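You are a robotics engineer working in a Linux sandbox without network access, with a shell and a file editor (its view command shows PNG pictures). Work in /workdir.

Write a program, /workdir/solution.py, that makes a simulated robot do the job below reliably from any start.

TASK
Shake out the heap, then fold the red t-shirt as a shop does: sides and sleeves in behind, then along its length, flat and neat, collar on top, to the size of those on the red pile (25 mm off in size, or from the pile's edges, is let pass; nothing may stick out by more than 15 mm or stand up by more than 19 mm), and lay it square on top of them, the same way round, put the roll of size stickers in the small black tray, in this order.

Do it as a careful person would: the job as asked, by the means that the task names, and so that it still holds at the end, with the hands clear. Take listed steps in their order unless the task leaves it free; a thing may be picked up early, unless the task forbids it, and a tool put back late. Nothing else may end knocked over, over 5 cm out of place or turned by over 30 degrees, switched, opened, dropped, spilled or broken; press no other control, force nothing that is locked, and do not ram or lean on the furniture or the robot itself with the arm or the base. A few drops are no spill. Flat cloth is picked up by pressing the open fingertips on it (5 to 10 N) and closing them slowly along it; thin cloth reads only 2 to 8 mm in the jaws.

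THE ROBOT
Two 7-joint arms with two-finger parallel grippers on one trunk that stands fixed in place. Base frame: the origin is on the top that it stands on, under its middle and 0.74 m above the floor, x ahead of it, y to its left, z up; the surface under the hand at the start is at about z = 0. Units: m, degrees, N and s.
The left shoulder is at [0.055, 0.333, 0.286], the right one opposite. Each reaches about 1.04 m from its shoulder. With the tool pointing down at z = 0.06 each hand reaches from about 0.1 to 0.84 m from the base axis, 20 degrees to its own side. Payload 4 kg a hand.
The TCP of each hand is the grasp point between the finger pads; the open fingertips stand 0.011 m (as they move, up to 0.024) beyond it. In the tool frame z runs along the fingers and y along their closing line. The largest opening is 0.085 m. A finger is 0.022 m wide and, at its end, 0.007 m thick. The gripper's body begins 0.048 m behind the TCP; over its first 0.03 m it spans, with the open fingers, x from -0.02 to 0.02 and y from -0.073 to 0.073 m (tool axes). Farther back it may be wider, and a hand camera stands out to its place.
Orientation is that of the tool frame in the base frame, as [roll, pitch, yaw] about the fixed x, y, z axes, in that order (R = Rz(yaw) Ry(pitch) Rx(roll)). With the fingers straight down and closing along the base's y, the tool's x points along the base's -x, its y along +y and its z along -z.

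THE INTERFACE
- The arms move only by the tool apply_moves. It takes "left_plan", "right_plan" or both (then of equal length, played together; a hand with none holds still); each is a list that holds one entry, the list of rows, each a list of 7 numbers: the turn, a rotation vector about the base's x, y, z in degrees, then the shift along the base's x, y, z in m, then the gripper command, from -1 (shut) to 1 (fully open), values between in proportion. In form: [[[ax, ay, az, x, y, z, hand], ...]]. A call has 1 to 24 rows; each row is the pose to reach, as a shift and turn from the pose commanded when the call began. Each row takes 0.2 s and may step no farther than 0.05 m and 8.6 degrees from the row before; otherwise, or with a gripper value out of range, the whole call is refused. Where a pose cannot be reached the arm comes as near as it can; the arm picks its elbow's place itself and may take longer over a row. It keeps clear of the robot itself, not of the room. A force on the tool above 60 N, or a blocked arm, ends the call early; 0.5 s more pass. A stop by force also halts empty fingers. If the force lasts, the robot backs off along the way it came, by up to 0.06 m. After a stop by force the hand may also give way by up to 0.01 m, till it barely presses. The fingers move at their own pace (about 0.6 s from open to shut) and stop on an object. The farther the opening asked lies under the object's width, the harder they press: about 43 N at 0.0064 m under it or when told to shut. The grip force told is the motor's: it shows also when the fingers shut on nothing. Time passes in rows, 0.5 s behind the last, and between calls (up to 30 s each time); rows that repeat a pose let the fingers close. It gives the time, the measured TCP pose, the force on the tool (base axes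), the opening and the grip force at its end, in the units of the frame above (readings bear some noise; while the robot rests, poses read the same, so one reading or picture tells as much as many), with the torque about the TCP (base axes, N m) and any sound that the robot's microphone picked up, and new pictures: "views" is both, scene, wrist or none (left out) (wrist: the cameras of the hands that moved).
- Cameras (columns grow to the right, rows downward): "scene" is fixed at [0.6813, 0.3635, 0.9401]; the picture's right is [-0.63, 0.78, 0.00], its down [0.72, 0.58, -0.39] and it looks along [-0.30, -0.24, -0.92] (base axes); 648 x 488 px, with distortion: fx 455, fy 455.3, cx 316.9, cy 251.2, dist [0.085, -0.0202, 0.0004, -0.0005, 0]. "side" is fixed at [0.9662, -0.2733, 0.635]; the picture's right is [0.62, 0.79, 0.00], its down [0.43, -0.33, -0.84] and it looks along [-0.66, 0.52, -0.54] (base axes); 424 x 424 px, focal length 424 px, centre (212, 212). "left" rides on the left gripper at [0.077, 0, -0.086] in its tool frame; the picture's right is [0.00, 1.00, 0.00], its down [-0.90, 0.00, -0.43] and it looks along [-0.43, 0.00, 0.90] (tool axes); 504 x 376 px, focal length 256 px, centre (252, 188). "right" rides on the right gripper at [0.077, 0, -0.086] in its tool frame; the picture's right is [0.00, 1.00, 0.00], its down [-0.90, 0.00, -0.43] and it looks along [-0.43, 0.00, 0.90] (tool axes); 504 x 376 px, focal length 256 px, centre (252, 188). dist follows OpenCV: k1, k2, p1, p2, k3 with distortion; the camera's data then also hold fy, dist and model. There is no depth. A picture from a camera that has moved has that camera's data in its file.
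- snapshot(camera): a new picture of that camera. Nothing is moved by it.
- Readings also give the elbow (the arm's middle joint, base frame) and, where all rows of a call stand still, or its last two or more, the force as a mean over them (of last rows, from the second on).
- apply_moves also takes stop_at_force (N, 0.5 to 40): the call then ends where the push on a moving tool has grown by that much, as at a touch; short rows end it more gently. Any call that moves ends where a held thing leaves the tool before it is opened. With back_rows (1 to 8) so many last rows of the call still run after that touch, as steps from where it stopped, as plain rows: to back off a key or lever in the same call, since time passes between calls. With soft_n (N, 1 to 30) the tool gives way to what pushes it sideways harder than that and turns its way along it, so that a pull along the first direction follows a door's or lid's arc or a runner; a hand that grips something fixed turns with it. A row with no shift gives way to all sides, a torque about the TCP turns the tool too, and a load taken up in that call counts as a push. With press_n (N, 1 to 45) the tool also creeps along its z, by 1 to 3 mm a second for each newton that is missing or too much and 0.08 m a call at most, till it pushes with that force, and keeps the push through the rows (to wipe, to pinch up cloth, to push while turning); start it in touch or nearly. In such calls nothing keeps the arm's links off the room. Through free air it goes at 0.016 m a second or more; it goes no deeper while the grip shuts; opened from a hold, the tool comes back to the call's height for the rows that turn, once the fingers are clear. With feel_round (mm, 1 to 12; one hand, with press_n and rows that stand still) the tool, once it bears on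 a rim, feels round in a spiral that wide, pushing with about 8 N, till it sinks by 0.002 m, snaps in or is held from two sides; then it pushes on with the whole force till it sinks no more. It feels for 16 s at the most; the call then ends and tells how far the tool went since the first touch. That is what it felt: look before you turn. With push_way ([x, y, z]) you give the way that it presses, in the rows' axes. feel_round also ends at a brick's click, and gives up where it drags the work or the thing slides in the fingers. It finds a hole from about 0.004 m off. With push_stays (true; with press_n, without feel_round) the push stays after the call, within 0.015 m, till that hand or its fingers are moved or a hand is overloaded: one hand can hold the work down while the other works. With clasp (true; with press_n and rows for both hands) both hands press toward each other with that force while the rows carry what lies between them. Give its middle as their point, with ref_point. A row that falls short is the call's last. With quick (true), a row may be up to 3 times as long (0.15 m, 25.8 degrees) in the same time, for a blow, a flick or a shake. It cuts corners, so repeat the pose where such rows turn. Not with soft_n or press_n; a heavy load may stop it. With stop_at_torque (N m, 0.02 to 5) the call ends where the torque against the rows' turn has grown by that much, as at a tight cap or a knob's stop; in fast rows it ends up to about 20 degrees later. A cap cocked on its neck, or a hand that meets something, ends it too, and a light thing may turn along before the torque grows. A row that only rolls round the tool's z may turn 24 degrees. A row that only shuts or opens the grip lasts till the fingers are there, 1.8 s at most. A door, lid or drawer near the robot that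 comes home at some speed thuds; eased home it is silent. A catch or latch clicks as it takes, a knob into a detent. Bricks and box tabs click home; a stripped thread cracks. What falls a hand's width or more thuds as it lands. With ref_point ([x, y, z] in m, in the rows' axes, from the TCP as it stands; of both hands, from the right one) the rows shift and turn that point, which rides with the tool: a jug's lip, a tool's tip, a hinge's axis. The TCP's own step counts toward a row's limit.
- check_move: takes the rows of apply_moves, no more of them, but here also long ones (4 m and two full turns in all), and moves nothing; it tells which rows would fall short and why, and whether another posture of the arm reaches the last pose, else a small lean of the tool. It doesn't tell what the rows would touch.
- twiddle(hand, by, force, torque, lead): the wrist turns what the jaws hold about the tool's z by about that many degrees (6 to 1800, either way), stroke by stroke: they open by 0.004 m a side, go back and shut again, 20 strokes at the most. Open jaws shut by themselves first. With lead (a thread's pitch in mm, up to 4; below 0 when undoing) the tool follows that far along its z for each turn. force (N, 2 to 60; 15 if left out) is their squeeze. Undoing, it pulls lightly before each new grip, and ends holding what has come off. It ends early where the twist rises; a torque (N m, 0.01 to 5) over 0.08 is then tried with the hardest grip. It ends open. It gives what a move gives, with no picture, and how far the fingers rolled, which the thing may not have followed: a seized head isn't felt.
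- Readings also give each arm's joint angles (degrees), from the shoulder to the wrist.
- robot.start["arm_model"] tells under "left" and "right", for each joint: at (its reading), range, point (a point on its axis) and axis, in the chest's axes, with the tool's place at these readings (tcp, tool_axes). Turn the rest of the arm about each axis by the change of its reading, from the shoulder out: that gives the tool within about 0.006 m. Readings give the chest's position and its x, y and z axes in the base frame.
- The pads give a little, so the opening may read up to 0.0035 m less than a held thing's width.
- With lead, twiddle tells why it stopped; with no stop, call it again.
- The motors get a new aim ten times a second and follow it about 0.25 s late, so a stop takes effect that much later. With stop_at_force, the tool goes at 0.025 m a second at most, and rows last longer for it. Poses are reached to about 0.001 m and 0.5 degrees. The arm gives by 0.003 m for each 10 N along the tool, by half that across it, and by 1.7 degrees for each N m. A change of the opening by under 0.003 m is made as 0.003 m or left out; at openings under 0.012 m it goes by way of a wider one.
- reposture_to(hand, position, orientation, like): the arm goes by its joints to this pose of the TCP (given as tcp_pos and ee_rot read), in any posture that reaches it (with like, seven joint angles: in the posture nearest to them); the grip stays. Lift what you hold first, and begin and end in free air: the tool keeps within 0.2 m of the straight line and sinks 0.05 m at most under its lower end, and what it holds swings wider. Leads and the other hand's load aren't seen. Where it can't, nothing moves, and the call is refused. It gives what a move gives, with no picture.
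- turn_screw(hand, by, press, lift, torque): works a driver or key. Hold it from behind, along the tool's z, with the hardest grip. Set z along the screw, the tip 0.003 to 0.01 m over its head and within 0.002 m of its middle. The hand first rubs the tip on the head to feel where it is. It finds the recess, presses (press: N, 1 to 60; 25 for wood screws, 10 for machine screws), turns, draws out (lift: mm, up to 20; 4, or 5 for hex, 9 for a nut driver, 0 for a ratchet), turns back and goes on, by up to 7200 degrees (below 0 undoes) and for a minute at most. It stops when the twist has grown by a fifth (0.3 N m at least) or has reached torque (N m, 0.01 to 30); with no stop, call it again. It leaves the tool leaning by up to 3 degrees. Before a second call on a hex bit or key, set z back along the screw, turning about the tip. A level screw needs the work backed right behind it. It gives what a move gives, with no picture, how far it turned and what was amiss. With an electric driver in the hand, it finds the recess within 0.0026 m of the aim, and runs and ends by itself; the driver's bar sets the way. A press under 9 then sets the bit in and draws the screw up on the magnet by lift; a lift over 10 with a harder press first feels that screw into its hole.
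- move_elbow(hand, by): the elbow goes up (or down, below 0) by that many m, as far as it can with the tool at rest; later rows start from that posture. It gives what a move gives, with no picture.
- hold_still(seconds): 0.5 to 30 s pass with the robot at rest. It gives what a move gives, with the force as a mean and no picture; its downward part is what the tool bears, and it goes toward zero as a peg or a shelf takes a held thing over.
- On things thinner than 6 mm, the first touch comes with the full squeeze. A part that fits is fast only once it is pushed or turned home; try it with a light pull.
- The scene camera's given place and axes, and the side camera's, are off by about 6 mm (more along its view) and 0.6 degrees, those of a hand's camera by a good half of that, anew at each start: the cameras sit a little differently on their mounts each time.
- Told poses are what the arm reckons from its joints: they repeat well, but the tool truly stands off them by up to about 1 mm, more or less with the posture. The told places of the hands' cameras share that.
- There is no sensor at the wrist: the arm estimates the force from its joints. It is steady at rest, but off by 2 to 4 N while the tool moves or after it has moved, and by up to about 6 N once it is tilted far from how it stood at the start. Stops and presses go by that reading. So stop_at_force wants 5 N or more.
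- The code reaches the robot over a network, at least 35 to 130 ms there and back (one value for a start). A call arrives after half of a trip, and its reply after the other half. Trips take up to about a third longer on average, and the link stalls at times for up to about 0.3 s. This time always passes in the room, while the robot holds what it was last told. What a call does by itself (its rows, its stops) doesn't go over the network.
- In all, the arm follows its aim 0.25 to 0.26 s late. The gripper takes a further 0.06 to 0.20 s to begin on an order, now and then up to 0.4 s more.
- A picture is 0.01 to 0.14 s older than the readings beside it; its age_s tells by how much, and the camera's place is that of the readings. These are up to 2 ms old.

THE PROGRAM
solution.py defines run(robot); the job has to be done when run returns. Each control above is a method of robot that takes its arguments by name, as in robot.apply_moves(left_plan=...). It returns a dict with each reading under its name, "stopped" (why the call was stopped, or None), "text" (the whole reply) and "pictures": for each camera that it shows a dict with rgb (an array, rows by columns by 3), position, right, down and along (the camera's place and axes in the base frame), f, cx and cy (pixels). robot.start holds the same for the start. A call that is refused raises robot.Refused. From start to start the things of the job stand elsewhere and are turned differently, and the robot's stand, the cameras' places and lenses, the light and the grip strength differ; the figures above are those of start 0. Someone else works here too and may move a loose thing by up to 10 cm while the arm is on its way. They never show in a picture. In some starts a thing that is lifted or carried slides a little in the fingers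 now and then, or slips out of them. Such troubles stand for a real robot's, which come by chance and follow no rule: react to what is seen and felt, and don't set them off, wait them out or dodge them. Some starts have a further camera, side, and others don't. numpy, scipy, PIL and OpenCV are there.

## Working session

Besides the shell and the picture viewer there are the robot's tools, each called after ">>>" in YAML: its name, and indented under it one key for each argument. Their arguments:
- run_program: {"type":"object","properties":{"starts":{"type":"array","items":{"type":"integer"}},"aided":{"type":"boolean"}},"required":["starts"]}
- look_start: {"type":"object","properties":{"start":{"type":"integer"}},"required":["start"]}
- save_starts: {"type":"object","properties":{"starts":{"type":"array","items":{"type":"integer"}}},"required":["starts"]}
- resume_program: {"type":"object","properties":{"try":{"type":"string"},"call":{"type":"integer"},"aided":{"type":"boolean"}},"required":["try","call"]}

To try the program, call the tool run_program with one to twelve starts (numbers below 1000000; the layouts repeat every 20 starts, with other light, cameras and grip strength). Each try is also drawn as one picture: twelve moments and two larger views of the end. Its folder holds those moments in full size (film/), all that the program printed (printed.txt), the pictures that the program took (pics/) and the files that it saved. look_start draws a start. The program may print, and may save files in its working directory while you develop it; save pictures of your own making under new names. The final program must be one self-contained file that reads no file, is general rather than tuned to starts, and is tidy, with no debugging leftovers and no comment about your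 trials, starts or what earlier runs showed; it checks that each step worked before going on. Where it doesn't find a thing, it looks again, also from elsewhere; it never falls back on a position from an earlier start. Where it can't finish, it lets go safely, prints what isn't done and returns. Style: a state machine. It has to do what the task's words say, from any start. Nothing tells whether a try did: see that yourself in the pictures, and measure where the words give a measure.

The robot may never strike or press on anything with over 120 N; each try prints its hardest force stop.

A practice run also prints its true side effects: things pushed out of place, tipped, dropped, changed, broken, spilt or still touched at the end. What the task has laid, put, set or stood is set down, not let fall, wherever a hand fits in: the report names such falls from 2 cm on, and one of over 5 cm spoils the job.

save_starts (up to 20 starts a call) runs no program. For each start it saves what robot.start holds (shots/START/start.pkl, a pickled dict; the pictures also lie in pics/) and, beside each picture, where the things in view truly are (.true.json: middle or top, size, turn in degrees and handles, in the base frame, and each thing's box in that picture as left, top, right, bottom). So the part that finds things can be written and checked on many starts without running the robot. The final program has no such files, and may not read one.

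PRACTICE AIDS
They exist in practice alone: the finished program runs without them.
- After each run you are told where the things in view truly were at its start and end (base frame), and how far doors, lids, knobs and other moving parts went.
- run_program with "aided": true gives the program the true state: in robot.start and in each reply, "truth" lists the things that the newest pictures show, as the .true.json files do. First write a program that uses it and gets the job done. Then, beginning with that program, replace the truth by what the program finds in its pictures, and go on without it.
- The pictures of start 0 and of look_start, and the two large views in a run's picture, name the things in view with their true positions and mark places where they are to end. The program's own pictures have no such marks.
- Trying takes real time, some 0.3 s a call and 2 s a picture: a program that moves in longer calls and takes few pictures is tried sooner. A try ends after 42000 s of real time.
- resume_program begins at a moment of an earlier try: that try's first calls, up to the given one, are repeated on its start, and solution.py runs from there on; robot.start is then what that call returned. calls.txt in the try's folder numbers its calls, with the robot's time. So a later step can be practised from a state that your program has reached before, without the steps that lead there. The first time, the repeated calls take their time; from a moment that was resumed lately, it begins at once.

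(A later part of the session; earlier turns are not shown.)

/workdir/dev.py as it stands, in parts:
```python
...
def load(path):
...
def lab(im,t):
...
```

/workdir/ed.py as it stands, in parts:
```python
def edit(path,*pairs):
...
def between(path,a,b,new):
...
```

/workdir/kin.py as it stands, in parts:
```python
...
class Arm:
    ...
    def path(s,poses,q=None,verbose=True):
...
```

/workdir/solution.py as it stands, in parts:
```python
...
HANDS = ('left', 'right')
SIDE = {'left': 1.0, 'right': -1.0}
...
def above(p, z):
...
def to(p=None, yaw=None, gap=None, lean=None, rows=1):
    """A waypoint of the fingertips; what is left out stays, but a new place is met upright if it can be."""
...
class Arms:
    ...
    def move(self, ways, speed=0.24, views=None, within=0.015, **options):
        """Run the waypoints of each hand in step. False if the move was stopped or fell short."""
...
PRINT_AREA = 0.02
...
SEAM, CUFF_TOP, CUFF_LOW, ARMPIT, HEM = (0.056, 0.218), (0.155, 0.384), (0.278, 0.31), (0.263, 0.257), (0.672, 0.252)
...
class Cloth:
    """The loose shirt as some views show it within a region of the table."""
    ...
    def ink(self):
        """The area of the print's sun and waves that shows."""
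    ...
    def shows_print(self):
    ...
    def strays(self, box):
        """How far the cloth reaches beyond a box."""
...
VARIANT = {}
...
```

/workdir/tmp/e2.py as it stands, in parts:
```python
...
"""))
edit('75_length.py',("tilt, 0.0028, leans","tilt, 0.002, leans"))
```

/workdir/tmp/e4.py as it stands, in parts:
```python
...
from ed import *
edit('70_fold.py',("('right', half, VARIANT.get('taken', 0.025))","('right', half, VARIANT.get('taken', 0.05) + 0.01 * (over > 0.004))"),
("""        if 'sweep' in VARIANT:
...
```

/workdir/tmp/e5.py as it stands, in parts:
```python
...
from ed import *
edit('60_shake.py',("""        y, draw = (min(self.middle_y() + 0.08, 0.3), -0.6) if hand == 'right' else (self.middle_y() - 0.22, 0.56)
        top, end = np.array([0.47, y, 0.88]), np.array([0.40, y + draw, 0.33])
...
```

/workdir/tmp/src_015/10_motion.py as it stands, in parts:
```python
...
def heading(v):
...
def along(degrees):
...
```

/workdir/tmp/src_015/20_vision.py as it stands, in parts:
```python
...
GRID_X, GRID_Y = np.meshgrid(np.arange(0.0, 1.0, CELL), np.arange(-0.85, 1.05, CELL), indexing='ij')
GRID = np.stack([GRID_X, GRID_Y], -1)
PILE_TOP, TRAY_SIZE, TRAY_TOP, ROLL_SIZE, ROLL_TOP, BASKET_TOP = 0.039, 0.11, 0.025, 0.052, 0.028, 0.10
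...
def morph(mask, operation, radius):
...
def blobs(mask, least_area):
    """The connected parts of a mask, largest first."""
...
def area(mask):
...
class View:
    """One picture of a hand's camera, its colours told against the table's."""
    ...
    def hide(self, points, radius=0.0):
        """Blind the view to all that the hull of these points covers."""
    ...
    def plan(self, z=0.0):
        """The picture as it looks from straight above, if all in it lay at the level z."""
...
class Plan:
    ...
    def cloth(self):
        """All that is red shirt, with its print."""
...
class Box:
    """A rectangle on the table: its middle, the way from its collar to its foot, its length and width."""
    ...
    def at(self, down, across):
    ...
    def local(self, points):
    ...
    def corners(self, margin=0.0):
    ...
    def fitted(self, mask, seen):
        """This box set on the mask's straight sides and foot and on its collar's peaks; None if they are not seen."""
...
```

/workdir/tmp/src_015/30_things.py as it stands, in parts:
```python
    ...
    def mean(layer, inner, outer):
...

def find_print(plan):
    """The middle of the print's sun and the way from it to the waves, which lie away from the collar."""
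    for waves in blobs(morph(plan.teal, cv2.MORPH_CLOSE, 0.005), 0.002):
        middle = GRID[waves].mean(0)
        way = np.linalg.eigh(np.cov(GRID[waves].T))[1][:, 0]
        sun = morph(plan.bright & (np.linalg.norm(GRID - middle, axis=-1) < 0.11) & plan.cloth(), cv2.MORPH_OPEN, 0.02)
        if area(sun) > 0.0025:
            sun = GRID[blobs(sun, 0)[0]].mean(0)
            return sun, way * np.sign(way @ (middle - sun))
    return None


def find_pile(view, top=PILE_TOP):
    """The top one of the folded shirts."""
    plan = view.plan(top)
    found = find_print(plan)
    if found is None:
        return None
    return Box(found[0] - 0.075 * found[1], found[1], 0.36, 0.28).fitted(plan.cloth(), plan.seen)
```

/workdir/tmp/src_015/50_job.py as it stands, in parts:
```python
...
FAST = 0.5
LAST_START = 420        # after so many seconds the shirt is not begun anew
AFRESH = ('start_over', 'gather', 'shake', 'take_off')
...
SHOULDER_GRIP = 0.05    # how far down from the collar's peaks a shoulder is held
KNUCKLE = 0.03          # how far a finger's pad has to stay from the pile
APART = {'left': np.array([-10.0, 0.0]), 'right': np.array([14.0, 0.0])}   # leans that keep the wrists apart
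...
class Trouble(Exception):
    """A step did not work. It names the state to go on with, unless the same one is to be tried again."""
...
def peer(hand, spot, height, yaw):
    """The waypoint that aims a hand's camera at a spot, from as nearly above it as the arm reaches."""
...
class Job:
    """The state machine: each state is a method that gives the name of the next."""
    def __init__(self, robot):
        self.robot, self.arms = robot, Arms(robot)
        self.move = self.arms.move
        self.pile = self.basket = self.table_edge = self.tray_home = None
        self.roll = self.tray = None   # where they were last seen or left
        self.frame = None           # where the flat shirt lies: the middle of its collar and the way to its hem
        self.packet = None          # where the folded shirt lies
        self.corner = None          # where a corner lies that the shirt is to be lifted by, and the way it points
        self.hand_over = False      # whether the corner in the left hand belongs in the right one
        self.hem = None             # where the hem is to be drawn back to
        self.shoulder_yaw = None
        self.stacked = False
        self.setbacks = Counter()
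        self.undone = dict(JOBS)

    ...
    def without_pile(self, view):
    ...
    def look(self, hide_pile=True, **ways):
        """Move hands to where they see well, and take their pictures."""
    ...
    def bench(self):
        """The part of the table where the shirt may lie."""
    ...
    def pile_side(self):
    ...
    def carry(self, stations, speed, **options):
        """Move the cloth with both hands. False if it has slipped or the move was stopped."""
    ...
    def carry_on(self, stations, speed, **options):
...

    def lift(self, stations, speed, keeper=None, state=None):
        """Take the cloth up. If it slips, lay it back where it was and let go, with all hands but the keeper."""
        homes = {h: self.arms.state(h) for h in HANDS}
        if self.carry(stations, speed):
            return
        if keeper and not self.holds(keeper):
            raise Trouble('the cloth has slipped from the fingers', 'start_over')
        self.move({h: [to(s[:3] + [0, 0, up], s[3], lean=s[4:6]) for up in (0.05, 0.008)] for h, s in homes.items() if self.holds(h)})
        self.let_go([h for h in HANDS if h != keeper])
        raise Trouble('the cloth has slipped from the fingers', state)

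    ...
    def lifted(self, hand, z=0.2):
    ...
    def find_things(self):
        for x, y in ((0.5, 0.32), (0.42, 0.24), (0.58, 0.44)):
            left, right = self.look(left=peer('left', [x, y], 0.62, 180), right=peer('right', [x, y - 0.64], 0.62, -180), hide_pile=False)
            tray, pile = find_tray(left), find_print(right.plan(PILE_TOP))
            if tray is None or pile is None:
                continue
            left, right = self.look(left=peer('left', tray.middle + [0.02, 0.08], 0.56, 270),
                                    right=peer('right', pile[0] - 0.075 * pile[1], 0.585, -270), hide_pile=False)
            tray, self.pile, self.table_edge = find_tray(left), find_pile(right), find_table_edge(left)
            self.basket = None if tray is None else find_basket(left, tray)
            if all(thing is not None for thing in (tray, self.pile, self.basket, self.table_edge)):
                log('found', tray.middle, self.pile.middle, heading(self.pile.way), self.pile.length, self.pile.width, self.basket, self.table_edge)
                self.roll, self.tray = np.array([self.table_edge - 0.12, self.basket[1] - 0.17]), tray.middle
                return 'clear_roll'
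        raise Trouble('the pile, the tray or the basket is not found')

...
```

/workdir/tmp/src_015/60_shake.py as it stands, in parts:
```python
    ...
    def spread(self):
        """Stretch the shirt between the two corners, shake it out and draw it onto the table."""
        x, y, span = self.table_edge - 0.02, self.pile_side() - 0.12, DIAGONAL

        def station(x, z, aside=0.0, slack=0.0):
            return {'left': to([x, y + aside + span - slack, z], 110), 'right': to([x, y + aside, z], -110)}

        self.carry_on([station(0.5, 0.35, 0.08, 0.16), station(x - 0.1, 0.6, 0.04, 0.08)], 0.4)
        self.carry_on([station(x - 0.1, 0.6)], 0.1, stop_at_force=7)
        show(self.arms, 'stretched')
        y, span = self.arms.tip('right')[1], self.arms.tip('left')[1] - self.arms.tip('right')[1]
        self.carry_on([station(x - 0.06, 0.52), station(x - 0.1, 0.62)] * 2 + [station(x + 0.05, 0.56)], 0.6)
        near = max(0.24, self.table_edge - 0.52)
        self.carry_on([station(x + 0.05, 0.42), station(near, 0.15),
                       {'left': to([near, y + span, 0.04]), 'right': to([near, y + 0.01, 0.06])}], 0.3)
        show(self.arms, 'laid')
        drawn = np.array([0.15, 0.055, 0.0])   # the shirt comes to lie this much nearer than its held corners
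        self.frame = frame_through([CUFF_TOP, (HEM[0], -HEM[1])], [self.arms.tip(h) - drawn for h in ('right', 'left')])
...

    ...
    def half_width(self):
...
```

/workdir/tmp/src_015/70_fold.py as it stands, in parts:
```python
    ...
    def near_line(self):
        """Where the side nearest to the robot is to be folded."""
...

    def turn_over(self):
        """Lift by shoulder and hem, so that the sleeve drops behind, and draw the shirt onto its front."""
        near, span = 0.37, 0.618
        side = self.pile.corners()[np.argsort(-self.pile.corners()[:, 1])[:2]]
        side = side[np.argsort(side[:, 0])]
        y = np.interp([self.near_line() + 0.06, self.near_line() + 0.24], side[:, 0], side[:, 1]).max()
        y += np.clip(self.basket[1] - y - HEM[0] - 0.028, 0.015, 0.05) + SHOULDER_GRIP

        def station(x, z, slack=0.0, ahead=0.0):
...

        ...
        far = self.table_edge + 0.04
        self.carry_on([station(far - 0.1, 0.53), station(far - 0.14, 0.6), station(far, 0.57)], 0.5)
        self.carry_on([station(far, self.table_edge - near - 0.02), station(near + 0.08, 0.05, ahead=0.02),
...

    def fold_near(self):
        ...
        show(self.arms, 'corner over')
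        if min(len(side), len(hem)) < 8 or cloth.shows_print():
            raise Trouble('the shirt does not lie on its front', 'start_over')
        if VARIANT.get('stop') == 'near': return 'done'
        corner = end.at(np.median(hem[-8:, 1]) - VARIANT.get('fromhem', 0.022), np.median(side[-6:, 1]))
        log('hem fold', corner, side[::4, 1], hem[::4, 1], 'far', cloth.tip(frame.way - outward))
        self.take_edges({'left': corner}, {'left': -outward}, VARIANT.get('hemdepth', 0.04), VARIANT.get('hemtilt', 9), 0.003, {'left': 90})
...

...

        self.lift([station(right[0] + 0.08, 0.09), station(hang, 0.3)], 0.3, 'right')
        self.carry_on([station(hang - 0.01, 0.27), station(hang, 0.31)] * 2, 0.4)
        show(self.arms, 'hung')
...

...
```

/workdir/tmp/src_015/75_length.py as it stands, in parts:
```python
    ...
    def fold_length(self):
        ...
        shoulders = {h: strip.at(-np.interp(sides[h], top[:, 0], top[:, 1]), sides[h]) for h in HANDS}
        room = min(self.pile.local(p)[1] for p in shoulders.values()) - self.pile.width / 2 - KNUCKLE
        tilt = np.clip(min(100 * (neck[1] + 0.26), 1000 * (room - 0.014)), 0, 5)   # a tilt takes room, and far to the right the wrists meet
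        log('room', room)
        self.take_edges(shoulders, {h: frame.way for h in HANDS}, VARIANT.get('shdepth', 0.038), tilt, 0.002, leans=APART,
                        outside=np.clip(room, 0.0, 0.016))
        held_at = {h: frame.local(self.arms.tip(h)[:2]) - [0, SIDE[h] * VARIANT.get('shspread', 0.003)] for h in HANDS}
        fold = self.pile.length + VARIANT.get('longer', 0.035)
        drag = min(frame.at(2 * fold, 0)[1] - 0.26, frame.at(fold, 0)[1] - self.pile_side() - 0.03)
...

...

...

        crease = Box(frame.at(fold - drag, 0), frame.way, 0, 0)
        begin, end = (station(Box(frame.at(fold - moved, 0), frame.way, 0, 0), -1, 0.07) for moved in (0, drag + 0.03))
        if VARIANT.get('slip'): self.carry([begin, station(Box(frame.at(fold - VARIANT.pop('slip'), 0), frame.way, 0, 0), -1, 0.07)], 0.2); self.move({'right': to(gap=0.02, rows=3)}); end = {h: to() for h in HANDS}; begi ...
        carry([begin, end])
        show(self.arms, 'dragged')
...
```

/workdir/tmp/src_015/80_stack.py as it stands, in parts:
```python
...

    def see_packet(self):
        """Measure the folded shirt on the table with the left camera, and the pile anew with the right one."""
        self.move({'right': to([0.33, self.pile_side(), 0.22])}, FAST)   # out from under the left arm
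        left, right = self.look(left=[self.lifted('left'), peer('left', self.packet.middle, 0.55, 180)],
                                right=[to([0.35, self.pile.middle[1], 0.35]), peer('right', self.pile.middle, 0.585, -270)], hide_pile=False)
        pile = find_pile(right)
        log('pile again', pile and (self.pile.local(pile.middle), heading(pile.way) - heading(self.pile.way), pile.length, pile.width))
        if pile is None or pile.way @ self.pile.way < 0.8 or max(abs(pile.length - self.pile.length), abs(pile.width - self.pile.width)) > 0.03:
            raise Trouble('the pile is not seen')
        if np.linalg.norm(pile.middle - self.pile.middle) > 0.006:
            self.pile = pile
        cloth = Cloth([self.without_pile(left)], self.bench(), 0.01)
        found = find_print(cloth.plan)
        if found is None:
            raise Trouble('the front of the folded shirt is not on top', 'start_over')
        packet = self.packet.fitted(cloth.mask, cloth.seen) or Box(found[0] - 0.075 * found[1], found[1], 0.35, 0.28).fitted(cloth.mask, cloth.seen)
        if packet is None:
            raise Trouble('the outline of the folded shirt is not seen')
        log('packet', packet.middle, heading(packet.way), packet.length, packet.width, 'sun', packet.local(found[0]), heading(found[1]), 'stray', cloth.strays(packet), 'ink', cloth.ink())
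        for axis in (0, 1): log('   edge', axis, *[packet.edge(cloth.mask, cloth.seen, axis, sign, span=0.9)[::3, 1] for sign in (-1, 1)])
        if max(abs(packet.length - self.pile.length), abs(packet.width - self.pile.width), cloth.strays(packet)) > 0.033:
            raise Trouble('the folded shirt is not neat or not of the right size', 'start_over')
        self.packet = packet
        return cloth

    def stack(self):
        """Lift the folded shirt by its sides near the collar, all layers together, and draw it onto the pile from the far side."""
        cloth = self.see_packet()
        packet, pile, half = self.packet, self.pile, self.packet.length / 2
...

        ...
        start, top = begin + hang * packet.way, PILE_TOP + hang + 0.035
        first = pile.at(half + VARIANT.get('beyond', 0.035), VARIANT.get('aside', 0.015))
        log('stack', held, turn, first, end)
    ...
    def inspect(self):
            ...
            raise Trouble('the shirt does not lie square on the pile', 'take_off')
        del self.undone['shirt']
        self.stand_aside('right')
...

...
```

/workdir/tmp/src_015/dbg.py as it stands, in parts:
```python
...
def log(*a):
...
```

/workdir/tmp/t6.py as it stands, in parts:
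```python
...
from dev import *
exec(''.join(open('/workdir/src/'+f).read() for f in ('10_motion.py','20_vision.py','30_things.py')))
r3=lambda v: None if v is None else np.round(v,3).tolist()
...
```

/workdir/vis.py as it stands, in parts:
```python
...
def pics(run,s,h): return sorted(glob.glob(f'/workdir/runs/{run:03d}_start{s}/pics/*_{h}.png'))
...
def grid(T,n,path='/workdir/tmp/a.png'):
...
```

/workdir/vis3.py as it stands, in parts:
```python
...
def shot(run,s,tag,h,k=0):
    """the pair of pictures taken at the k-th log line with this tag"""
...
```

View /workdir/tmp/a.png

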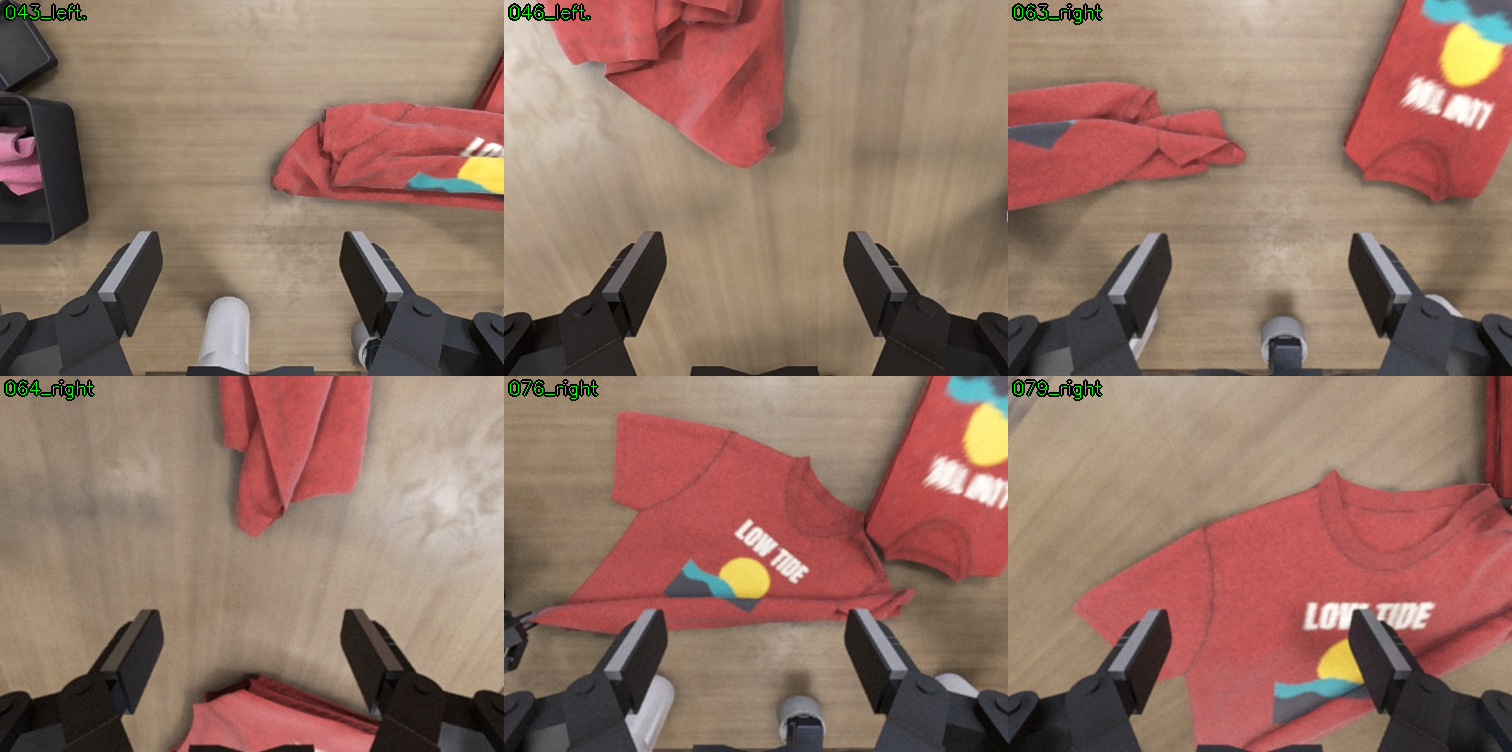

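```bash
cd /workdir; python - <<'E'
from vis import *
T=[]
for s in (42,40,41,47,56,59):
    ls=[l for l in open(f'runs/015_start{s}/log.txt') if l.startswith('corner over')]
    tip=np.array(eval(re.search(r"\('l', (\[.*?\])",ls[0]).group(1)))
    for f in pics(15,s,'left'):
        p=np.array(json.load(open(f[:-4]+'.json'))['position'])
        if abs(np.linalg.norm(p-tip)-0.134)<0.004 and int(os.path.basename(f)[:3])>55 and abs(p[2]-0.52)<0.01: T.append(lab(cv2.imread(f),str(s)+' '+os.path.basename(f)[:3])); break
grid(T,3)
E
grep -h "^stretched" runs/01[45]*/log.txt | sed -E 's/ real=[0-9]+//' | cut -c1-140 | head -30
```

```text
stretched t=106.9 ('l', [0.66, 0.457, 0.6], [-1.4, -2.7, 0.0], 0.0039, -32) ('r', [0.66, -0.287, 0.601], [4.3, 2.8, -0.1], 0.0047, -37) 
stretched t=174.3 ('l', [0.66, 0.457, 0.599], [-0.7, -2.7, -0.2], 0.0035, -14) ('r', [0.66, -0.288, 0.6], [1.8, 0.5, -0.2], 0.0031, -73) 
stretched t=116.8 ('l', [0.655, 0.398, 0.6], [0.2, -2.4, -3.1], 0.0043, -47) ('r', [0.656, -0.347, 0.6], [-0.9, 2.8, 0.8], 0.0023, 5) 
stretched t=163.7 ('l', [0.656, 0.398, 0.599], [-0.6, -1.5, -3.1], 0.004, -109) ('r', [0.656, -0.347, 0.6], [0.8, 2.5, 0.2], 0.0036, -70) 
stretched t=256.4 ('l', [0.654, 0.398, 0.602], [0.1, -1.3, -2.9], 0.0036, -52) ('r', [0.655, -0.346, 0.602], [0.3, 3.3, -1.1], 0.004, -20) 
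stretched t=306.4 ('l', [0.655, 0.398, 0.6], [-0.1, -2.4, -2.2], 0.0036, -106) ('r', [0.655, -0.346, 0.6], [-0.2, 3.8, 0.4], 0.0063, -51) 
stretched t=108.5 ('l', [0.555, 0.317, 0.601], [-0.4, -2.4, 0.7], 0.0041, -45) ('r', [0.556, -0.428, 0.6], [-2.1, 0.7, 0.5], 0.0041, -30) 
stretched t=114.3 ('l', [0.657, 0.55, 0.6], [1.0, -3.3, -0.1], 0.0043, -50) ('r', [0.658, -0.194, 0.6], [-0.3, 1.4, 0.2], 0.0041, -33) 
stretched t=117.0 ('l', [0.658, 0.385, 0.6], [-0.5, -2.8, -3.7], 0.0036, -43) ('r', [0.658, -0.359, 0.6], [0.5, 4.7, 0.6], 0.0052, -50) 
stretched t=111.0 ('l', [0.655, 0.496, 0.599], [2.3, -0.3, -0.2], 0.0039, -28) ('r', [0.655, -0.247, 0.6], [-0.5, 4.4, -0.7], 0.0039, -31) 
stretched t=173.1 ('l', [0.654, 0.497, 0.601], [3.7, -2.6, -1.5], 0.0028, -36) ('r', [0.654, -0.246, 0.6], [0.5, 4.9, -0.6], 0.0028, 6) 
stretched t=220.8 ('l', [0.653, 0.5, 0.599], [1.2, -0.6, -0.3], 0.0028, -87) ('r', [0.654, -0.247, 0.6], [-0.3, 4.3, -1.1], 0.0053, -57) 
stretched t=304.3 ('l', [0.655, 0.497, 0.6], [2.6, -1.5, -0.6], 0.0037, -40) ('r', [0.655, -0.247, 0.6], [0.4, 3.9, -0.3], 0.0039, -56) 
stretched t=109.4 ('l', [0.605, 0.312, 0.6], [0.1, -1.9, 0.7], 0.0039, -42) ('r', [0.605, -0.432, 0.599], [-0.1, 4.1, 0.8], 0.0045, -31) 
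stretched t=127.7 ('l', [0.555, 0.323, 0.6], [-1.7, -1.1, 0.0], 0.0041, -34) ('r', [0.556, -0.422, 0.6], [-1.3, 3.4, 0.9], 0.0036, -14) 
stretched t=111.1 ('l', [0.655, 0.416, 0.6], [1.0, -5.5, -3.7], 0.0048, -41) ('r', [0.656, -0.327, 0.6], [-3.7, 2.9, 0.3], 0.0048, -58) 
stretched t=111.8 ('l', [0.557, 0.32, 0.6], [1.0, -1.3, -2.2], 0.004, -48) ('r', [0.558, -0.424, 0.602], [-0.8, 1.9, -1.8], 0.0032, -24) 
stretched t=109.8 ('l', [0.606, 0.349, 0.6], [-0.3, -0.6, 0.0], 0.0037, -49) ('r', [0.604, -0.396, 0.601], [-1.2, 3.4, 0.1], 0.004, -32) 
stretched t=110.8 ('l', [0.553, 0.33, 0.6], [0.3, -0.9, -1.6], 0.0034, -62) ('r', [0.553, -0.414, 0.599], [0.9, 1.4, 0.2], 0.003, -32) 
stretched t=108.6 ('l', [0.655, 0.366, 0.6], [0.2, -1.0, 1.3], 0.0034, -54) ('r', [0.655, -0.379, 0.6], [-2.5, 1.4, 0.9], 0.0046, -34) 
stretched t=102.7 ('l', [0.66, 0.456, 0.599], [-1.8, -5.1, 0.9], 0.0043, -22) ('r', [0.66, -0.287, 0.6], [-0.7, 4.0, -0.8], 0.0043, -35) 
stretched t=116.2 ('l', [0.653, 0.534, 0.6], [-2.9, -5.5, -2.1], 0.0045, -23) ('r', [0.653, -0.209, 0.601], [1.2, 4.1, -0.6], 0.0048, -30) 
stretched t=156.5 ('l', [0.651, 0.536, 0.599], [-2.5, -3.3, -1.8], 0.0038, -8) ('r', [0.652, -0.21, 0.6], [1.6, 1.2, -1.2], 0.0038, -58) 
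stretched t=244.7 ('l', [0.652, 0.534, 0.599], [-1.2, -5.0, -1.9], 0.0029, -32) ('r', [0.652, -0.21, 0.6], [-0.1, 5.2, -1.5], 0.0029, 18) 
stretched t=295.2 ('l', [0.653, 0.535, 0.6], [-2.6, -2.5, -2.6], 0.0029, -27) ('r', [0.653, -0.21, 0.6], [0.3, 3.3, -0.5], 0.0045, -43) 
stretched t=106.3 ('l', [0.658, 0.55, 0.6], [-0.4, -0.9, -2.4], 0.0041, -47) ('r', [0.657, -0.195, 0.6], [-1.1, -1.0, -1.4], 0.0044, -31) 
stretched t=116.0 ('l', [0.663, 0.497, 0.6], [-0.4, -0.1, -1.1], 0.0037, -40) ('r', [0.663, -0.248, 0.598], [-1.3, 1.9, 0.6], 0.0044, -14) 
stretched t=109.7 ('l', [0.65, 0.396, 0.601], [1.3, -1.2, -1.2], 0.0036, -41) ('r', [0.65, -0.348, 0.6], [-0.1, 1.6, 0.5], 0.0048, -35) 
stretched t=314.3 ('l', [0.65, 0.393, 0.6], [1.0, -6.1, -0.5], 0.0036, -30) ('r', [0.65, -0.346, 0.6], [0.8, 5.0, 1.2], 0.0044, -40) 
stretched t=106.3 ('l', [0.652, 0.507, 0.599], [0.2, -0.4, -1.0], 0.0031, -47) ('r', [0.653, -0.237, 0.6], [0.7, -0.4, 2.1], 0.0045, -31) 
```

View /workdir/tmp/a.png

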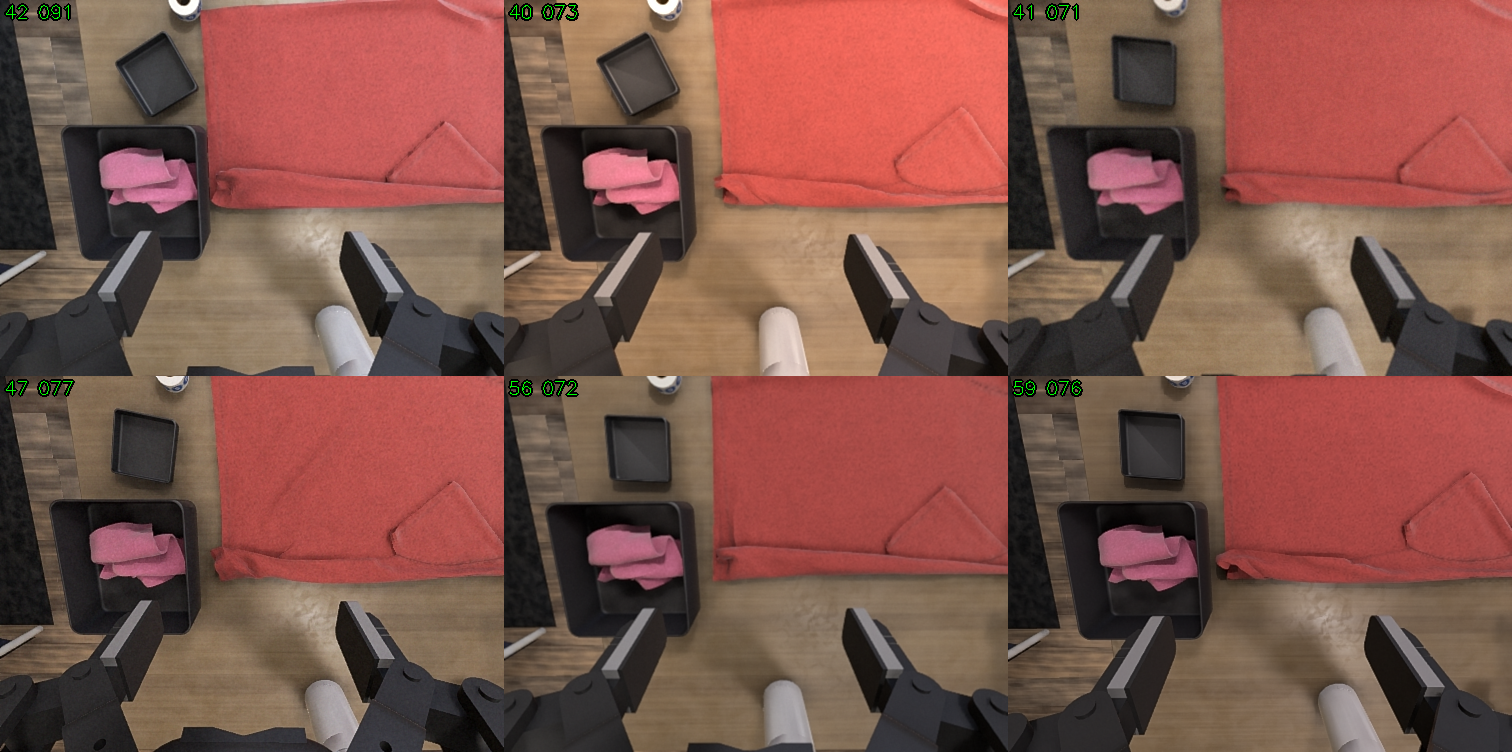

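```bash
cd /workdir; sed -n '/^class Box/,/^class View/p' src/20_vision.py; python - <<'E'
from vis import *
import vis3
for s in (40,41,42,45,47,48,49,50,54,56,57,59):
    f=pics(15,s,'right')[2]; v=View(load(f),0.085); p=find_pile(v); pr=find_print(v.plan(PILE_TOP))
    print(s,np.round(p.local(pr[0]),3),round(heading(pr[1])-heading(p.way),1),round(p.length,3),round(p.width,3))
v=View(load('runs/015_start48/pics/113_right.png'),0.085); pr=find_print(v.plan(PILE_TOP)); print(pr, heading(pr[1]), pr[0]-0.075*pr[1])
E
```

```text
class Box:
    """A rectangle on the table: its middle, the way from its collar to its foot, its length and width."""

    def __init__(self, middle, way, length, width):
        self.middle, self.way, self.length, self.width = np.asarray(middle), np.asarray(way), length, width

    @staticmethod
    def around(mask, way):
        """The rectangle that a mask fills, its length as near to way as can be."""
        points = GRID[mask]
        turn = cv2.minAreaRect(outline(mask).astype(np.float32))[2]
        way = along(wrap(turn, heading(way), 90))
        frame = np.array([way, normal(way)])
        low, high = np.percentile(points @ frame.T, [0.3, 99.7], axis=0)
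        return Box((low + high) / 2 @ frame, way, *(high - low + CELL))

    def at(self, down, across):
        return self.middle + down * self.way + across * normal(self.way)

    def local(self, points):
        return (np.asarray(points) - self.middle) @ np.array([self.way, normal(self.way)]).T

    def corners(self, margin=0.0):
        return np.array([self.at(a * (self.length / 2 + margin), b * (self.width / 2 + margin))
                         for a, b in ((-1, -1), (-1, 1), (1, 1), (1, -1))])

    def edge(self, mask, seen, axis, sign, reach=0.05, span=0.8):
        """Where the mask ends along one side: rows of (place along that side, distance from the middle)."""
        half = np.array([self.length, self.width]) / 2
        places, depths = np.linspace(-span, span, 25) * half[1 - axis], half[axis] + np.arange(-reach, reach, 0.001)
        local = np.zeros((len(places), len(depths), 2))
        local[..., axis], local[..., 1 - axis] = sign * depths, places[:, None]
        points = self.middle + local @ np.array([self.way, normal(self.way)])
        outside = sample(mask, points) < 0.5
        first = outside.argmax(1)
        good = (first > 0) & (sample(seen, points[np.arange(len(places)), np.minimum(first + 4, len(depths) - 1)]) > 0.9)
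        return np.c_[places, depths[first]][good]

    def fitted(self, mask, seen):
        """This box set on the mask's straight sides and foot and on its collar's peaks; None if they are not seen."""
        box = self
        for _ in range(3):
            edges = {(axis, sign): box.edge(mask, seen, axis, sign) for axis in (0, 1) for sign in (-1, 1)}
            if min(len(e) for e in edges.values()) < 6:
                return None
            slopes = [(1 if axis else -1) * sign * (e[6:, 1] - e[:-6, 1]) / (e[6:, 0] - e[:-6, 0])
                      for (axis, sign), e in edges.items() if (axis, sign) != (0, -1)]
            collar, foot = np.percentile(edges[0, -1][:, 1], 92), np.median(edges[0, 1][:, 1])
            right, left = np.median(edges[1, -1][:, 1]), np.median(edges[1, 1][:, 1])
            way = along(heading(box.way) + np.degrees(np.median(np.concatenate(slopes + [[0.0]]))))
            box = Box(box.at((foot - collar) / 2, (left - right) / 2), way, collar + foot, left + right)
        return box
40 [0.067 0.   ] 1.6 0.35 0.275
41 [0.066 0.001] 1.8 0.348 0.273
42 [0.067 0.001] 2.0 0.349 0.274
45 [0.067 0.001] 1.6 0.348 0.272
47 [0.067 0.001] 1.6 0.351 0.273
48 [0.068 0.   ] 1.6 0.351 0.275
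49 [0.067 0.001] 2.0 0.351 0.275
50 [0.066 0.002] 2.4 0.347 0.272
54 [0.065 0.001] 2.4 0.349 0.274
56 [0.066 0.001] 1.8 0.347 0.272
57 [0.068 0.001] 1.6 0.356 0.278
59 [0.066 0.001] 1.6 0.346 0.271
(array([ 0.57904941, -0.49108668]), array([0.93388803, 0.35756559])) 20.950765648223147 [ 0.50900781 -0.5179041 ]
```

```bash
cd /workdir; cat > tmp/e6.py <<'E'
import sys; sys.path.insert(0,'/workdir')
from ed import *
edit('20_vision.py',("""    def edge(self, mask,""","""    def distance(self, points):
        \"\"\"How far the nearest of these points lies outside.\"\"\"
        return np.linalg.norm(np.maximum(np.abs(self.local(points)) - [self.length / 2, self.width / 2], 0), axis=-1).min()

    def edge(self, mask,"""))
between('30_things.py',"def find_print(plan):",None,'''def find_print(plan):
    """Where a folded shirt lies, to judge by the sun and the waves of its print; the waves lie away from the collar."""
    for waves in blobs(morph(plan.teal, cv2.MORPH_CLOSE, 0.005), 0.002):
        middle = GRID[waves].mean(0)
        way = np.linalg.eigh(np.cov(GRID[waves].T))[1][:, 0]
        sun = morph(plan.bright & (np.linalg.norm(GRID - middle, axis=-1) < 0.11) & plan.cloth(), cv2.MORPH_OPEN, 0.02)
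        if area(sun) > 0.0025:
            sun = GRID[blobs(sun, 0)[0]].mean(0)
            way = along(heading(way * np.sign(way @ (middle - sun))) - WAVE_SLANT)
            return Box(sun - SUN_OFFSET * way, way, 0.355, 0.278)
    return None


def find_pile(view):
    """The top one of the folded shirts, by its outline or, if the one below sticks out, by its print."""
    plan = view.plan(PILE_TOP)
    rough = find_print(plan)
    pile = rough and rough.fitted(plan.cloth(), plan.seen)
    return pile if pile and np.linalg.norm(pile.corners() - rough.corners(), axis=1).max() < 0.02 else rough
''')
edit('55_small.py',("pile[0] - 0.075 * pile[1]","pile.middle"))
E
python tmp/e6.py; grep -n "PILE_TOP\b.*=\|TRAY_TOP\b.*=" src/2*.py src/3*.py; grep -n "def hide" -A12 src/20_vision.py; grep -n "find_print\|find_pile" src/*.py | cut -c1-150
```

```text
src/20_vision.py:8:PILE_TOP, TRAY_SIZE, TRAY_TOP, ROLL_SIZE, ROLL_TOP, BASKET_TOP = 0.039, 0.11, 0.025, 0.052, 0.028, 0.10
88:    def hide(self, points, radius=0.0):
89-        """Blind the view to all that the hull of these points covers."""
90-        depth = (np.asarray(points) - self.origin) @ self.axes[2]
91-        front = depth > 0.03
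92-        rim = np.array([along(a) for a in range(0, 360, 45)])
93-        spots = self.pixels(np.asarray(points)[front])[:, None] + (self.focal * radius / depth[front])[:, None, None] * rim
94-        if front.any():
95-            clear = np.ascontiguousarray(self.image[..., 3])
96-            cv2.fillConvexPoly(clear, cv2.convexHull(np.clip(spots, -5000, 5000).reshape(-1, 2).astype(np.int32)), 0)
97-            self.image[..., 3] = clear
98-
99-    def plan(self, z=0.0):
100-        """The picture as it looks from straight above, if all in it lay at the level z."""
src/30_things.py:78:def find_print(plan):
src/30_things.py:91:def find_pile(view):
src/30_things.py:94:    rough = find_print(plan)
src/50_job.py:210:            tray, pile = find_tray(left), find_print(right.plan(PILE_TOP))
src/50_job.py:215:            tray, self.pile, self.table_edge = find_tray(left), find_pile(right), find_table_edge(left)
src/80_stack.py:9:        pile = find_pile(right)
src/80_stack.py:16:        found = find_print(cloth.plan)
src/80_stack.py:79:        shirt, cloth = find_pile(view, PILE_TOP + 0.02), Cloth([view], GRID_X > 0.125, PILE_TOP + 0.02)Traceback (most recent call last):
  File "/workdir/tmp/e6.py", line 28, in <module>
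    edit('55_small.py',("pile[0] - 0.075 * pile[1]","pile.middle"))
    ~~~~^^^^^^^^^^^^^^^^^^^^^^^^^^^^^^^^^^^^^^^^^^^^^^^^^^^^^^^^^^^
  File "/workdir/ed.py", line 4, in edit
    assert s.count(a)==1,(path,s.count(a),a)
           ^^^^^^^^^^^^^
AssertionError: ('/workdir/src/55_small.py', 0, 'pile[0] - 0.075 * pile[1]')
```

```bash
cd /workdir; cat > tmp/e7.py <<'E'
import sys; sys.path.insert(0,'/workdir')
from ed import *
edit('50_job.py',("pile[0] - 0.075 * pile[1]","pile.middle"),
("LAST_START = 420 ","LAST_START = 480 "),
("        self.hem = None  ","        self.overhang = 0.0         # how far the lower shirts of the pile stick out\n        self.hem = None  "))
edit('20_vision.py',("0.052, 0.028, 0.10\n","0.052, 0.028, 0.10\nSUN_OFFSET, WAVE_SLANT = 0.067, 1.8   # the print of a folded shirt: its sun from the middle, its waves from square\n"))
between('80_stack.py',"    def see_packet(self):","    def stack(self):",'''    def see_packet(self):
        """Measure the folded shirt on the table with the left camera, and the pile anew with the right one."""
        self.move({'right': to([0.33, self.pile_side(), 0.22])}, FAST)   # out from under the left arm
        shift = np.array([0.0, -0.05]) * (self.setbacks['stack'] % 3)
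        left, right = self.look(left=[self.lifted('left'), peer('left', self.packet.middle + shift, 0.55, 180)], hide_pile=False,
                                right=[to([0.35, self.pile.middle[1], 0.35]), peer('right', self.pile.middle + shift, 0.585, -270)])
        right.hide([above(c, z) for c in self.packet.corners() for z in (0, PILE_TOP)])
        pile = find_pile(right)
        log('pile again', pile and (self.pile.local(pile.middle), heading(pile.way) - heading(self.pile.way), pile.length, pile.width))
        if pile is None or np.linalg.norm(pile.middle - self.pile.middle) > 0.18:
            raise Trouble('the pile is not seen')
        if np.linalg.norm(pile.corners() - self.pile.corners(), axis=1).max() > 0.012:
            self.pile = pile
            self.overhang = Cloth([right], GRID_Y < self.pile_side() + 0.15, PILE_TOP).strays(pile)
        cloth = Cloth([self.without_pile(left)], self.bench(), 0.01)
        rough = find_print(cloth.plan)
        if rough is None or cloth.ink() < 0.8 * PRINT_AREA:
            raise Trouble('the front of the folded shirt does not lie flat on top', 'start_over')
        packet = self.packet.fitted(cloth.mask, cloth.seen) or rough.fitted(cloth.mask, cloth.seen)
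        if packet is None:
            raise Trouble('the outline of the folded shirt is not seen')
        log('packet', packet.middle, heading(packet.way), packet.length, packet.width, 'print', packet.local(rough.middle), heading(rough.way), 'stray', cloth.strays(packet), 'ink', cloth.ink())
        if max(abs(packet.length - self.pile.length), abs(packet.width - self.pile.width), cloth.strays(packet)) > 0.033:
            raise Trouble('the folded shirt is not neat or not of the right size', 'start_over')
        self.packet = packet
        return cloth

''')
between('80_stack.py',"        shirt, cloth = find_pile(view, PILE_TOP + 0.02)","        del self.undone['shirt']",'''        cloth = Cloth([view], GRID_X > 0.125, PILE_TOP + 0.02)
        shirt = find_print(cloth.plan)
        log('result', shirt and (self.pile.local(shirt.middle), heading(shirt.way) - heading(self.pile.way)), 'stray', cloth.strays(self.pile), 'ink', cloth.ink())
        square = shirt and shirt.way @ self.pile.way > 0.97 and np.abs(self.pile.local(shirt.middle)).max() < 0.045
        if not square or cloth.ink() < 0.8 * PRINT_AREA or cloth.strays(self.pile) > max(0.031, self.overhang + 0.01):
            raise Trouble('the shirt does not lie square on the pile', 'take_off')
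''')
edit('80_stack.py',("VARIANT.get('aside', 0.015)","VARIANT.get('aside', 0.008)"))
edit('75_length.py',("""        room = min(self.pile.local(p)[1] for p in shoulders.values()) - self.pile.width / 2 - KNUCKLE
""","""        room = self.pile.distance(list(shoulders.values())) - KNUCKLE
"""),
("tilt, 0.002, leans=APART,\n                        outside=np.clip(room, 0.0, 0.016))","tilt, 0.002 if room > 0.008 else 0.0028,\n                        leans=APART, outside=np.clip(room, 0.0, 0.016))"),
("""        held_at = {h: frame.local(self.arms.tip(h)[:2]) - [0, SIDE[h] * VARIANT.get('shspread', 0.003)] for h in HANDS}
""","""        slack = {'left': [0.0, 0.003], 'right': [0.006, -0.003]}
        held_at = {h: frame.local(self.arms.tip(h)[:2]) - slack[h] for h in HANDS}
"""),
("""-1, 0.07) for moved in (0, drag + 0.03))
""","""-1, PILE_TOP + 0.07) for moved in (0, drag + 0.015))
"""),
("""        if VARIANT.get('slip'): self.carry([begin, station(Box(frame.at(fold - VARIANT.pop('slip'), 0), frame.way, 0, 0), -1, 0.07)], 0.2); self.move({'right': to(gap=0.02, rows=3)}); end = {h: to() for h in HANDS}; begin = end
""",""))
edit('60_shake.py',("""        self.carry_on([station(x - 0.06, 0.52), station(x - 0.1, 0.62)] * 2 + [station(x + 0.05, 0.56)], 0.6)
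        near = max(0.24, self.table_edge - 0.52)
        self.carry_on([station(x + 0.05, 0.42), station(near, 0.15),
""","""        self.swing([station(x - 0.06, 0.52), station(x - 0.1, 0.62)] * 2 + [station(x + 0.05, 0.56)], 0.6)
        near = max(0.24, self.table_edge - 0.52)
        self.carry_on([station(x + 0.05, 0.42), station(near, 0.15),
"""))
edit('50_job.py',("""    def lift(self, stations,""","""    def swing(self, stations, speed):
        \"\"\"Shake the cloth with both hands. If an arm does not keep up, go to the last station slowly.\"\"\"
        if not self.carry(stations, speed):
            self.carry_on(stations[-1:], 0.2)

    def lift(self, stations,"""))
edit('70_fold.py',("""        self.carry_on([station(far - 0.1, 0.53),""","""        self.swing([station(far - 0.1, 0.53),"""),
("""        self.carry_on([station(hang - 0.01, 0.27)""","""        self.swing([station(hang - 0.01, 0.27)"""),
("""        near, span = 0.37, 0.618
        side = self.pile.corners()[np.argsort(-self.pile.corners()[:, 1])[:2]]
        side = side[np.argsort(side[:, 0])]
        y = np.interp([self.near_line() + 0.06, self.near_line() + 0.24], side[:, 0], side[:, 1]).max()
        y += np.clip(self.basket[1] - y - HEM[0] - 0.028, 0.015, 0.05) + SHOULDER_GRIP
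""","""        near, span, y = 0.37, 0.618, self.collar_line() + SHOULDER_GRIP
"""),
("""    def turn_over(self):
""","""    def collar_line(self):
        \"\"\"Where the collar is to lie: the hem clear of the basket, with room for the fingers between shoulders and pile.\"\"\"
        middle, y = self.near_line() + self.half_width(), self.pile_side() + 0.05

        def room(y):
            shoulders = self.pile.distance([[middle + across, y + 0.02] for across in (-0.107, 0.107)])
            return min(shoulders, self.pile.distance([[middle + across, y] for across in (-0.076, 0.0, 0.076)]) + 0.03)

        while room(y - 0.001) > (0.035 if y > self.basket[1] - HEM[0] - 0.028 else 0.07):
            y -= 0.001
        return y

    def turn_over(self):
"""),
("""        if min(len(side), len(hem)) < 8 or cloth.shows_print():""","""        if len(side) < 8 or cloth.shows_print():"""),
("""        corner = end.at(np.median(hem[-8:, 1]) - VARIANT.get('fromhem', 0.022), np.median(side[-6:, 1]))
""","""        down = np.median(hem[-8:, 1]) if len(hem) >= 8 else end.length / 2   # the basket may hide the hem
        corner = end.at(down - VARIANT.get('fromhem', 0.022), np.median(side[-6:, 1]))
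"""))
E
python tmp/e7.py; ./build.sh; python - <<'E'
from vis import *
import solution as P, vis3, types
for run,ss in ((15,(40,41,42,45,47,48,49,50,54,56,57,59)),(14,(24,31,32,33,34,35,38,23))):
  for s in ss:
    v=[float(x) for x in re.findall(r'-?\d+\.\d+',[x for x in vis3.L(run,s) if x.startswith('found')][0])]
    j=P.Job.__new__(P.Job); j.pile=P.Box(v[2:4],P.along(v[4]),v[5],v[6]); j.basket=np.array(v[7:9]); j.table_edge=v[9]
    side=j.pile.corners()[np.argsort(-j.pile.corners()[:,1])[:2]]; side=side[np.argsort(side[:,0])]
    y=np.interp([j.near_line()+0.06,j.near_line()+0.24],side[:,0],side[:,1]).max(); y+=np.clip(j.basket[1]-y-0.7,0.015,0.05)
    print(s,v[4],'old %.3f new %.3f hemgap %.3f'%(y,j.collar_line(),j.basket[1]-j.collar_line()-0.672))
E
```

```text
40 1.592 old -0.213 new -0.213 hemgap 0.043
41 -2.368 old -0.117 new -0.121 hemgap 0.049
42 -18.568 old -0.076 new -0.100 hemgap 0.028
45 1.924 old -0.032 new -0.031 hemgap 0.059
47 -7.634 old -0.100 new -0.100 hemgap 0.028
48 -9.927 old -0.195 new -0.195 hemgap 0.028
49 14.816 old -0.118 new -0.115 hemgap 0.043
50 -7.967 old -0.203 new -0.208 hemgap 0.041
54 -2.288 old -0.295 new -0.293 hemgap 0.026
56 1.881 old -0.210 new -0.210 hemgap 0.043
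57 -3.604 old -0.095 new -0.095 hemgap 0.028
59 -16.678 old -0.095 new -0.096 hemgap 0.029
24 4.92 old -0.293 new -0.294 hemgap 0.029
31 -4.417 old -0.267 new -0.263 hemgap 0.048
32 2.903 old -0.257 new -0.257 hemgap 0.087
33 16.764 old -0.198 new -0.199 hemgap 0.029
34 -2.202 old -0.293 new -0.291 hemgap 0.021
35 4.098 old -0.245 new -0.245 hemgap 0.028
38 4.979 old -0.249 new -0.249 hemgap 0.079
23 11.141 old -0.204 new -0.203 hemgap 0.033
```

```bash
cd /workdir; python - <<'E'
import sys; sys.path.insert(0,'/workdir')
from ed import *
edit('70_fold.py',("        while room(y - 0.001) > (0.035","        while y > self.pile_side() - 0.1 and room(y - 0.001) > (0.035"))
E
./build.sh; python - <<'E'
from vis import *
import solution as P, vis3
for run,ss in ((15,(40,41,45,47,48,49,50,54,56,57,59)),(14,(24,26,31,32,33,34,35,38))):
  for s in ss:
    pile=vis3.pile(run,s); R=pics(run,s,'right')
    v=P.View(load(R[2]),0.085); p=P.find_pile(v); r=P.find_print(v.plan(P.PILE_TOP))
    out=[s,'first %.3f'%np.linalg.norm(p.corners()-r.corners(),axis=1).max(), 'outline' if p.length!=0.355 else 'PRINT']
    f=vis3.shot(run,s,'folded','left',0) if s!=48 else 'runs/015_start48/pics/113_left.png'
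    v=P.View(load(f.replace('left','right')),0.085); v.hide([P.above(c,z) for c in P.Box([0.36,pile.middle[1]+0.42],[0,-1],0.36,0.26).corners() for z in (0,0.039)])
    q=P.find_pile(v); out+=['again %.3f'%np.linalg.norm(q.corners()-pile.corners(),axis=1).max(),'overhang %.3f'%P.Cloth([v],P.GRID_Y<q.corners()[:,1].max()+0.15,P.PILE_TOP).strays(q)]
    if s!=48:
        c=P.Cloth([P.View(load(R[-1]),0.085)],P.GRID_X>0.125,P.PILE_TOP+0.02); sh=P.find_print(c.plan)
        out+=['| result',sh and (np.round(pile.local(sh.middle),3).tolist(),round(P.heading(sh.way)-P.heading(pile.way),1)),'stray %.3f ink %.4f'%(c.strays(pile),c.ink())]
    else: out+=[np.round(q.middle,3),P.heading(q.way)]
    print(*out)
E
```

```text
40 first 0.003 outline again 0.002 overhang 0.002 | result ([-0.014, 0.022], 0.6) stray 0.020 ink 0.0200
41 first 0.006 outline again 0.001 overhang 0.002 | result ([-0.008, 0.023], 0.0) stray 0.006 ink 0.0202
45 first 0.006 outline again 0.001 overhang 0.002 | result ([-0.013, 0.026], 0.9) stray 0.011 ink 0.0199
47 first 0.005 outline again 0.015 overhang 0.004 | result ([-0.012, 0.014], 0.2) stray 0.012 ink 0.0201
48 first 0.004 outline again 0.241 overhang 0.159 [ 0.516 -0.513] 19.150765648223146
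49 first 0.004 outline again 0.002 overhang 0.003 | result ([-0.003, 0.021], 4.8) stray 0.023 ink 0.0197
50 first 0.007 outline again 0.004 overhang 0.002 | result ([-0.0, 0.024], 5.5) stray 0.007 ink 0.0177
54 first 0.006 outline again 0.002 overhang 0.004 | result ([0.008, 0.011], 8.2) stray 0.009 ink 0.0189
56 first 0.007 outline again 0.001 overhang 0.002 | result ([0.019, 0.02], 1.2) stray 0.012 ink 0.0193
57 first 0.002 outline again 0.003 overhang 0.003 | result ([-0.01, 0.02], 0.0) stray 0.018 ink 0.0210
59 first 0.007 outline again 0.002 overhang 0.003 | result None stray 0.034 ink 0.0036
24 first 0.006 outline again 0.001 overhang 0.002 | result ([-0.011, 0.009], 3.3) stray 0.006 ink 0.0190
26 first 0.005 outline again 0.003 overhang 0.004 | result ([-0.005, 0.026], 1.0) stray 0.005 ink 0.0203
31 first 0.004 outline again 0.004 overhang 0.005 | result ([0.005, 0.006], 0.7) stray 0.013 ink 0.0203
32 first 0.002 outline again 0.004 overhang 0.004 | result ([-0.005, 0.02], 3.5) stray 0.006 ink 0.0187
33 first 0.009 outline again 0.002 overhang 0.003 | result ([-0.004, 0.025], 0.9) stray 0.011 ink 0.0180
34 first 0.008 outline again 0.002 overhang 0.003 | result ([-0.014, 0.034], 3.0) stray 0.008 ink 0.0178
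35 first 0.003 outline again 0.003 overhang 0.002 | result ([-0.017, 0.024], -0.4) stray 0.004 ink 0.0189
38 first 0.008 outline again 0.003 overhang 0.002 | result ([0.01, 0.03], 7.3) stray 0.005 ink 0.0186
```

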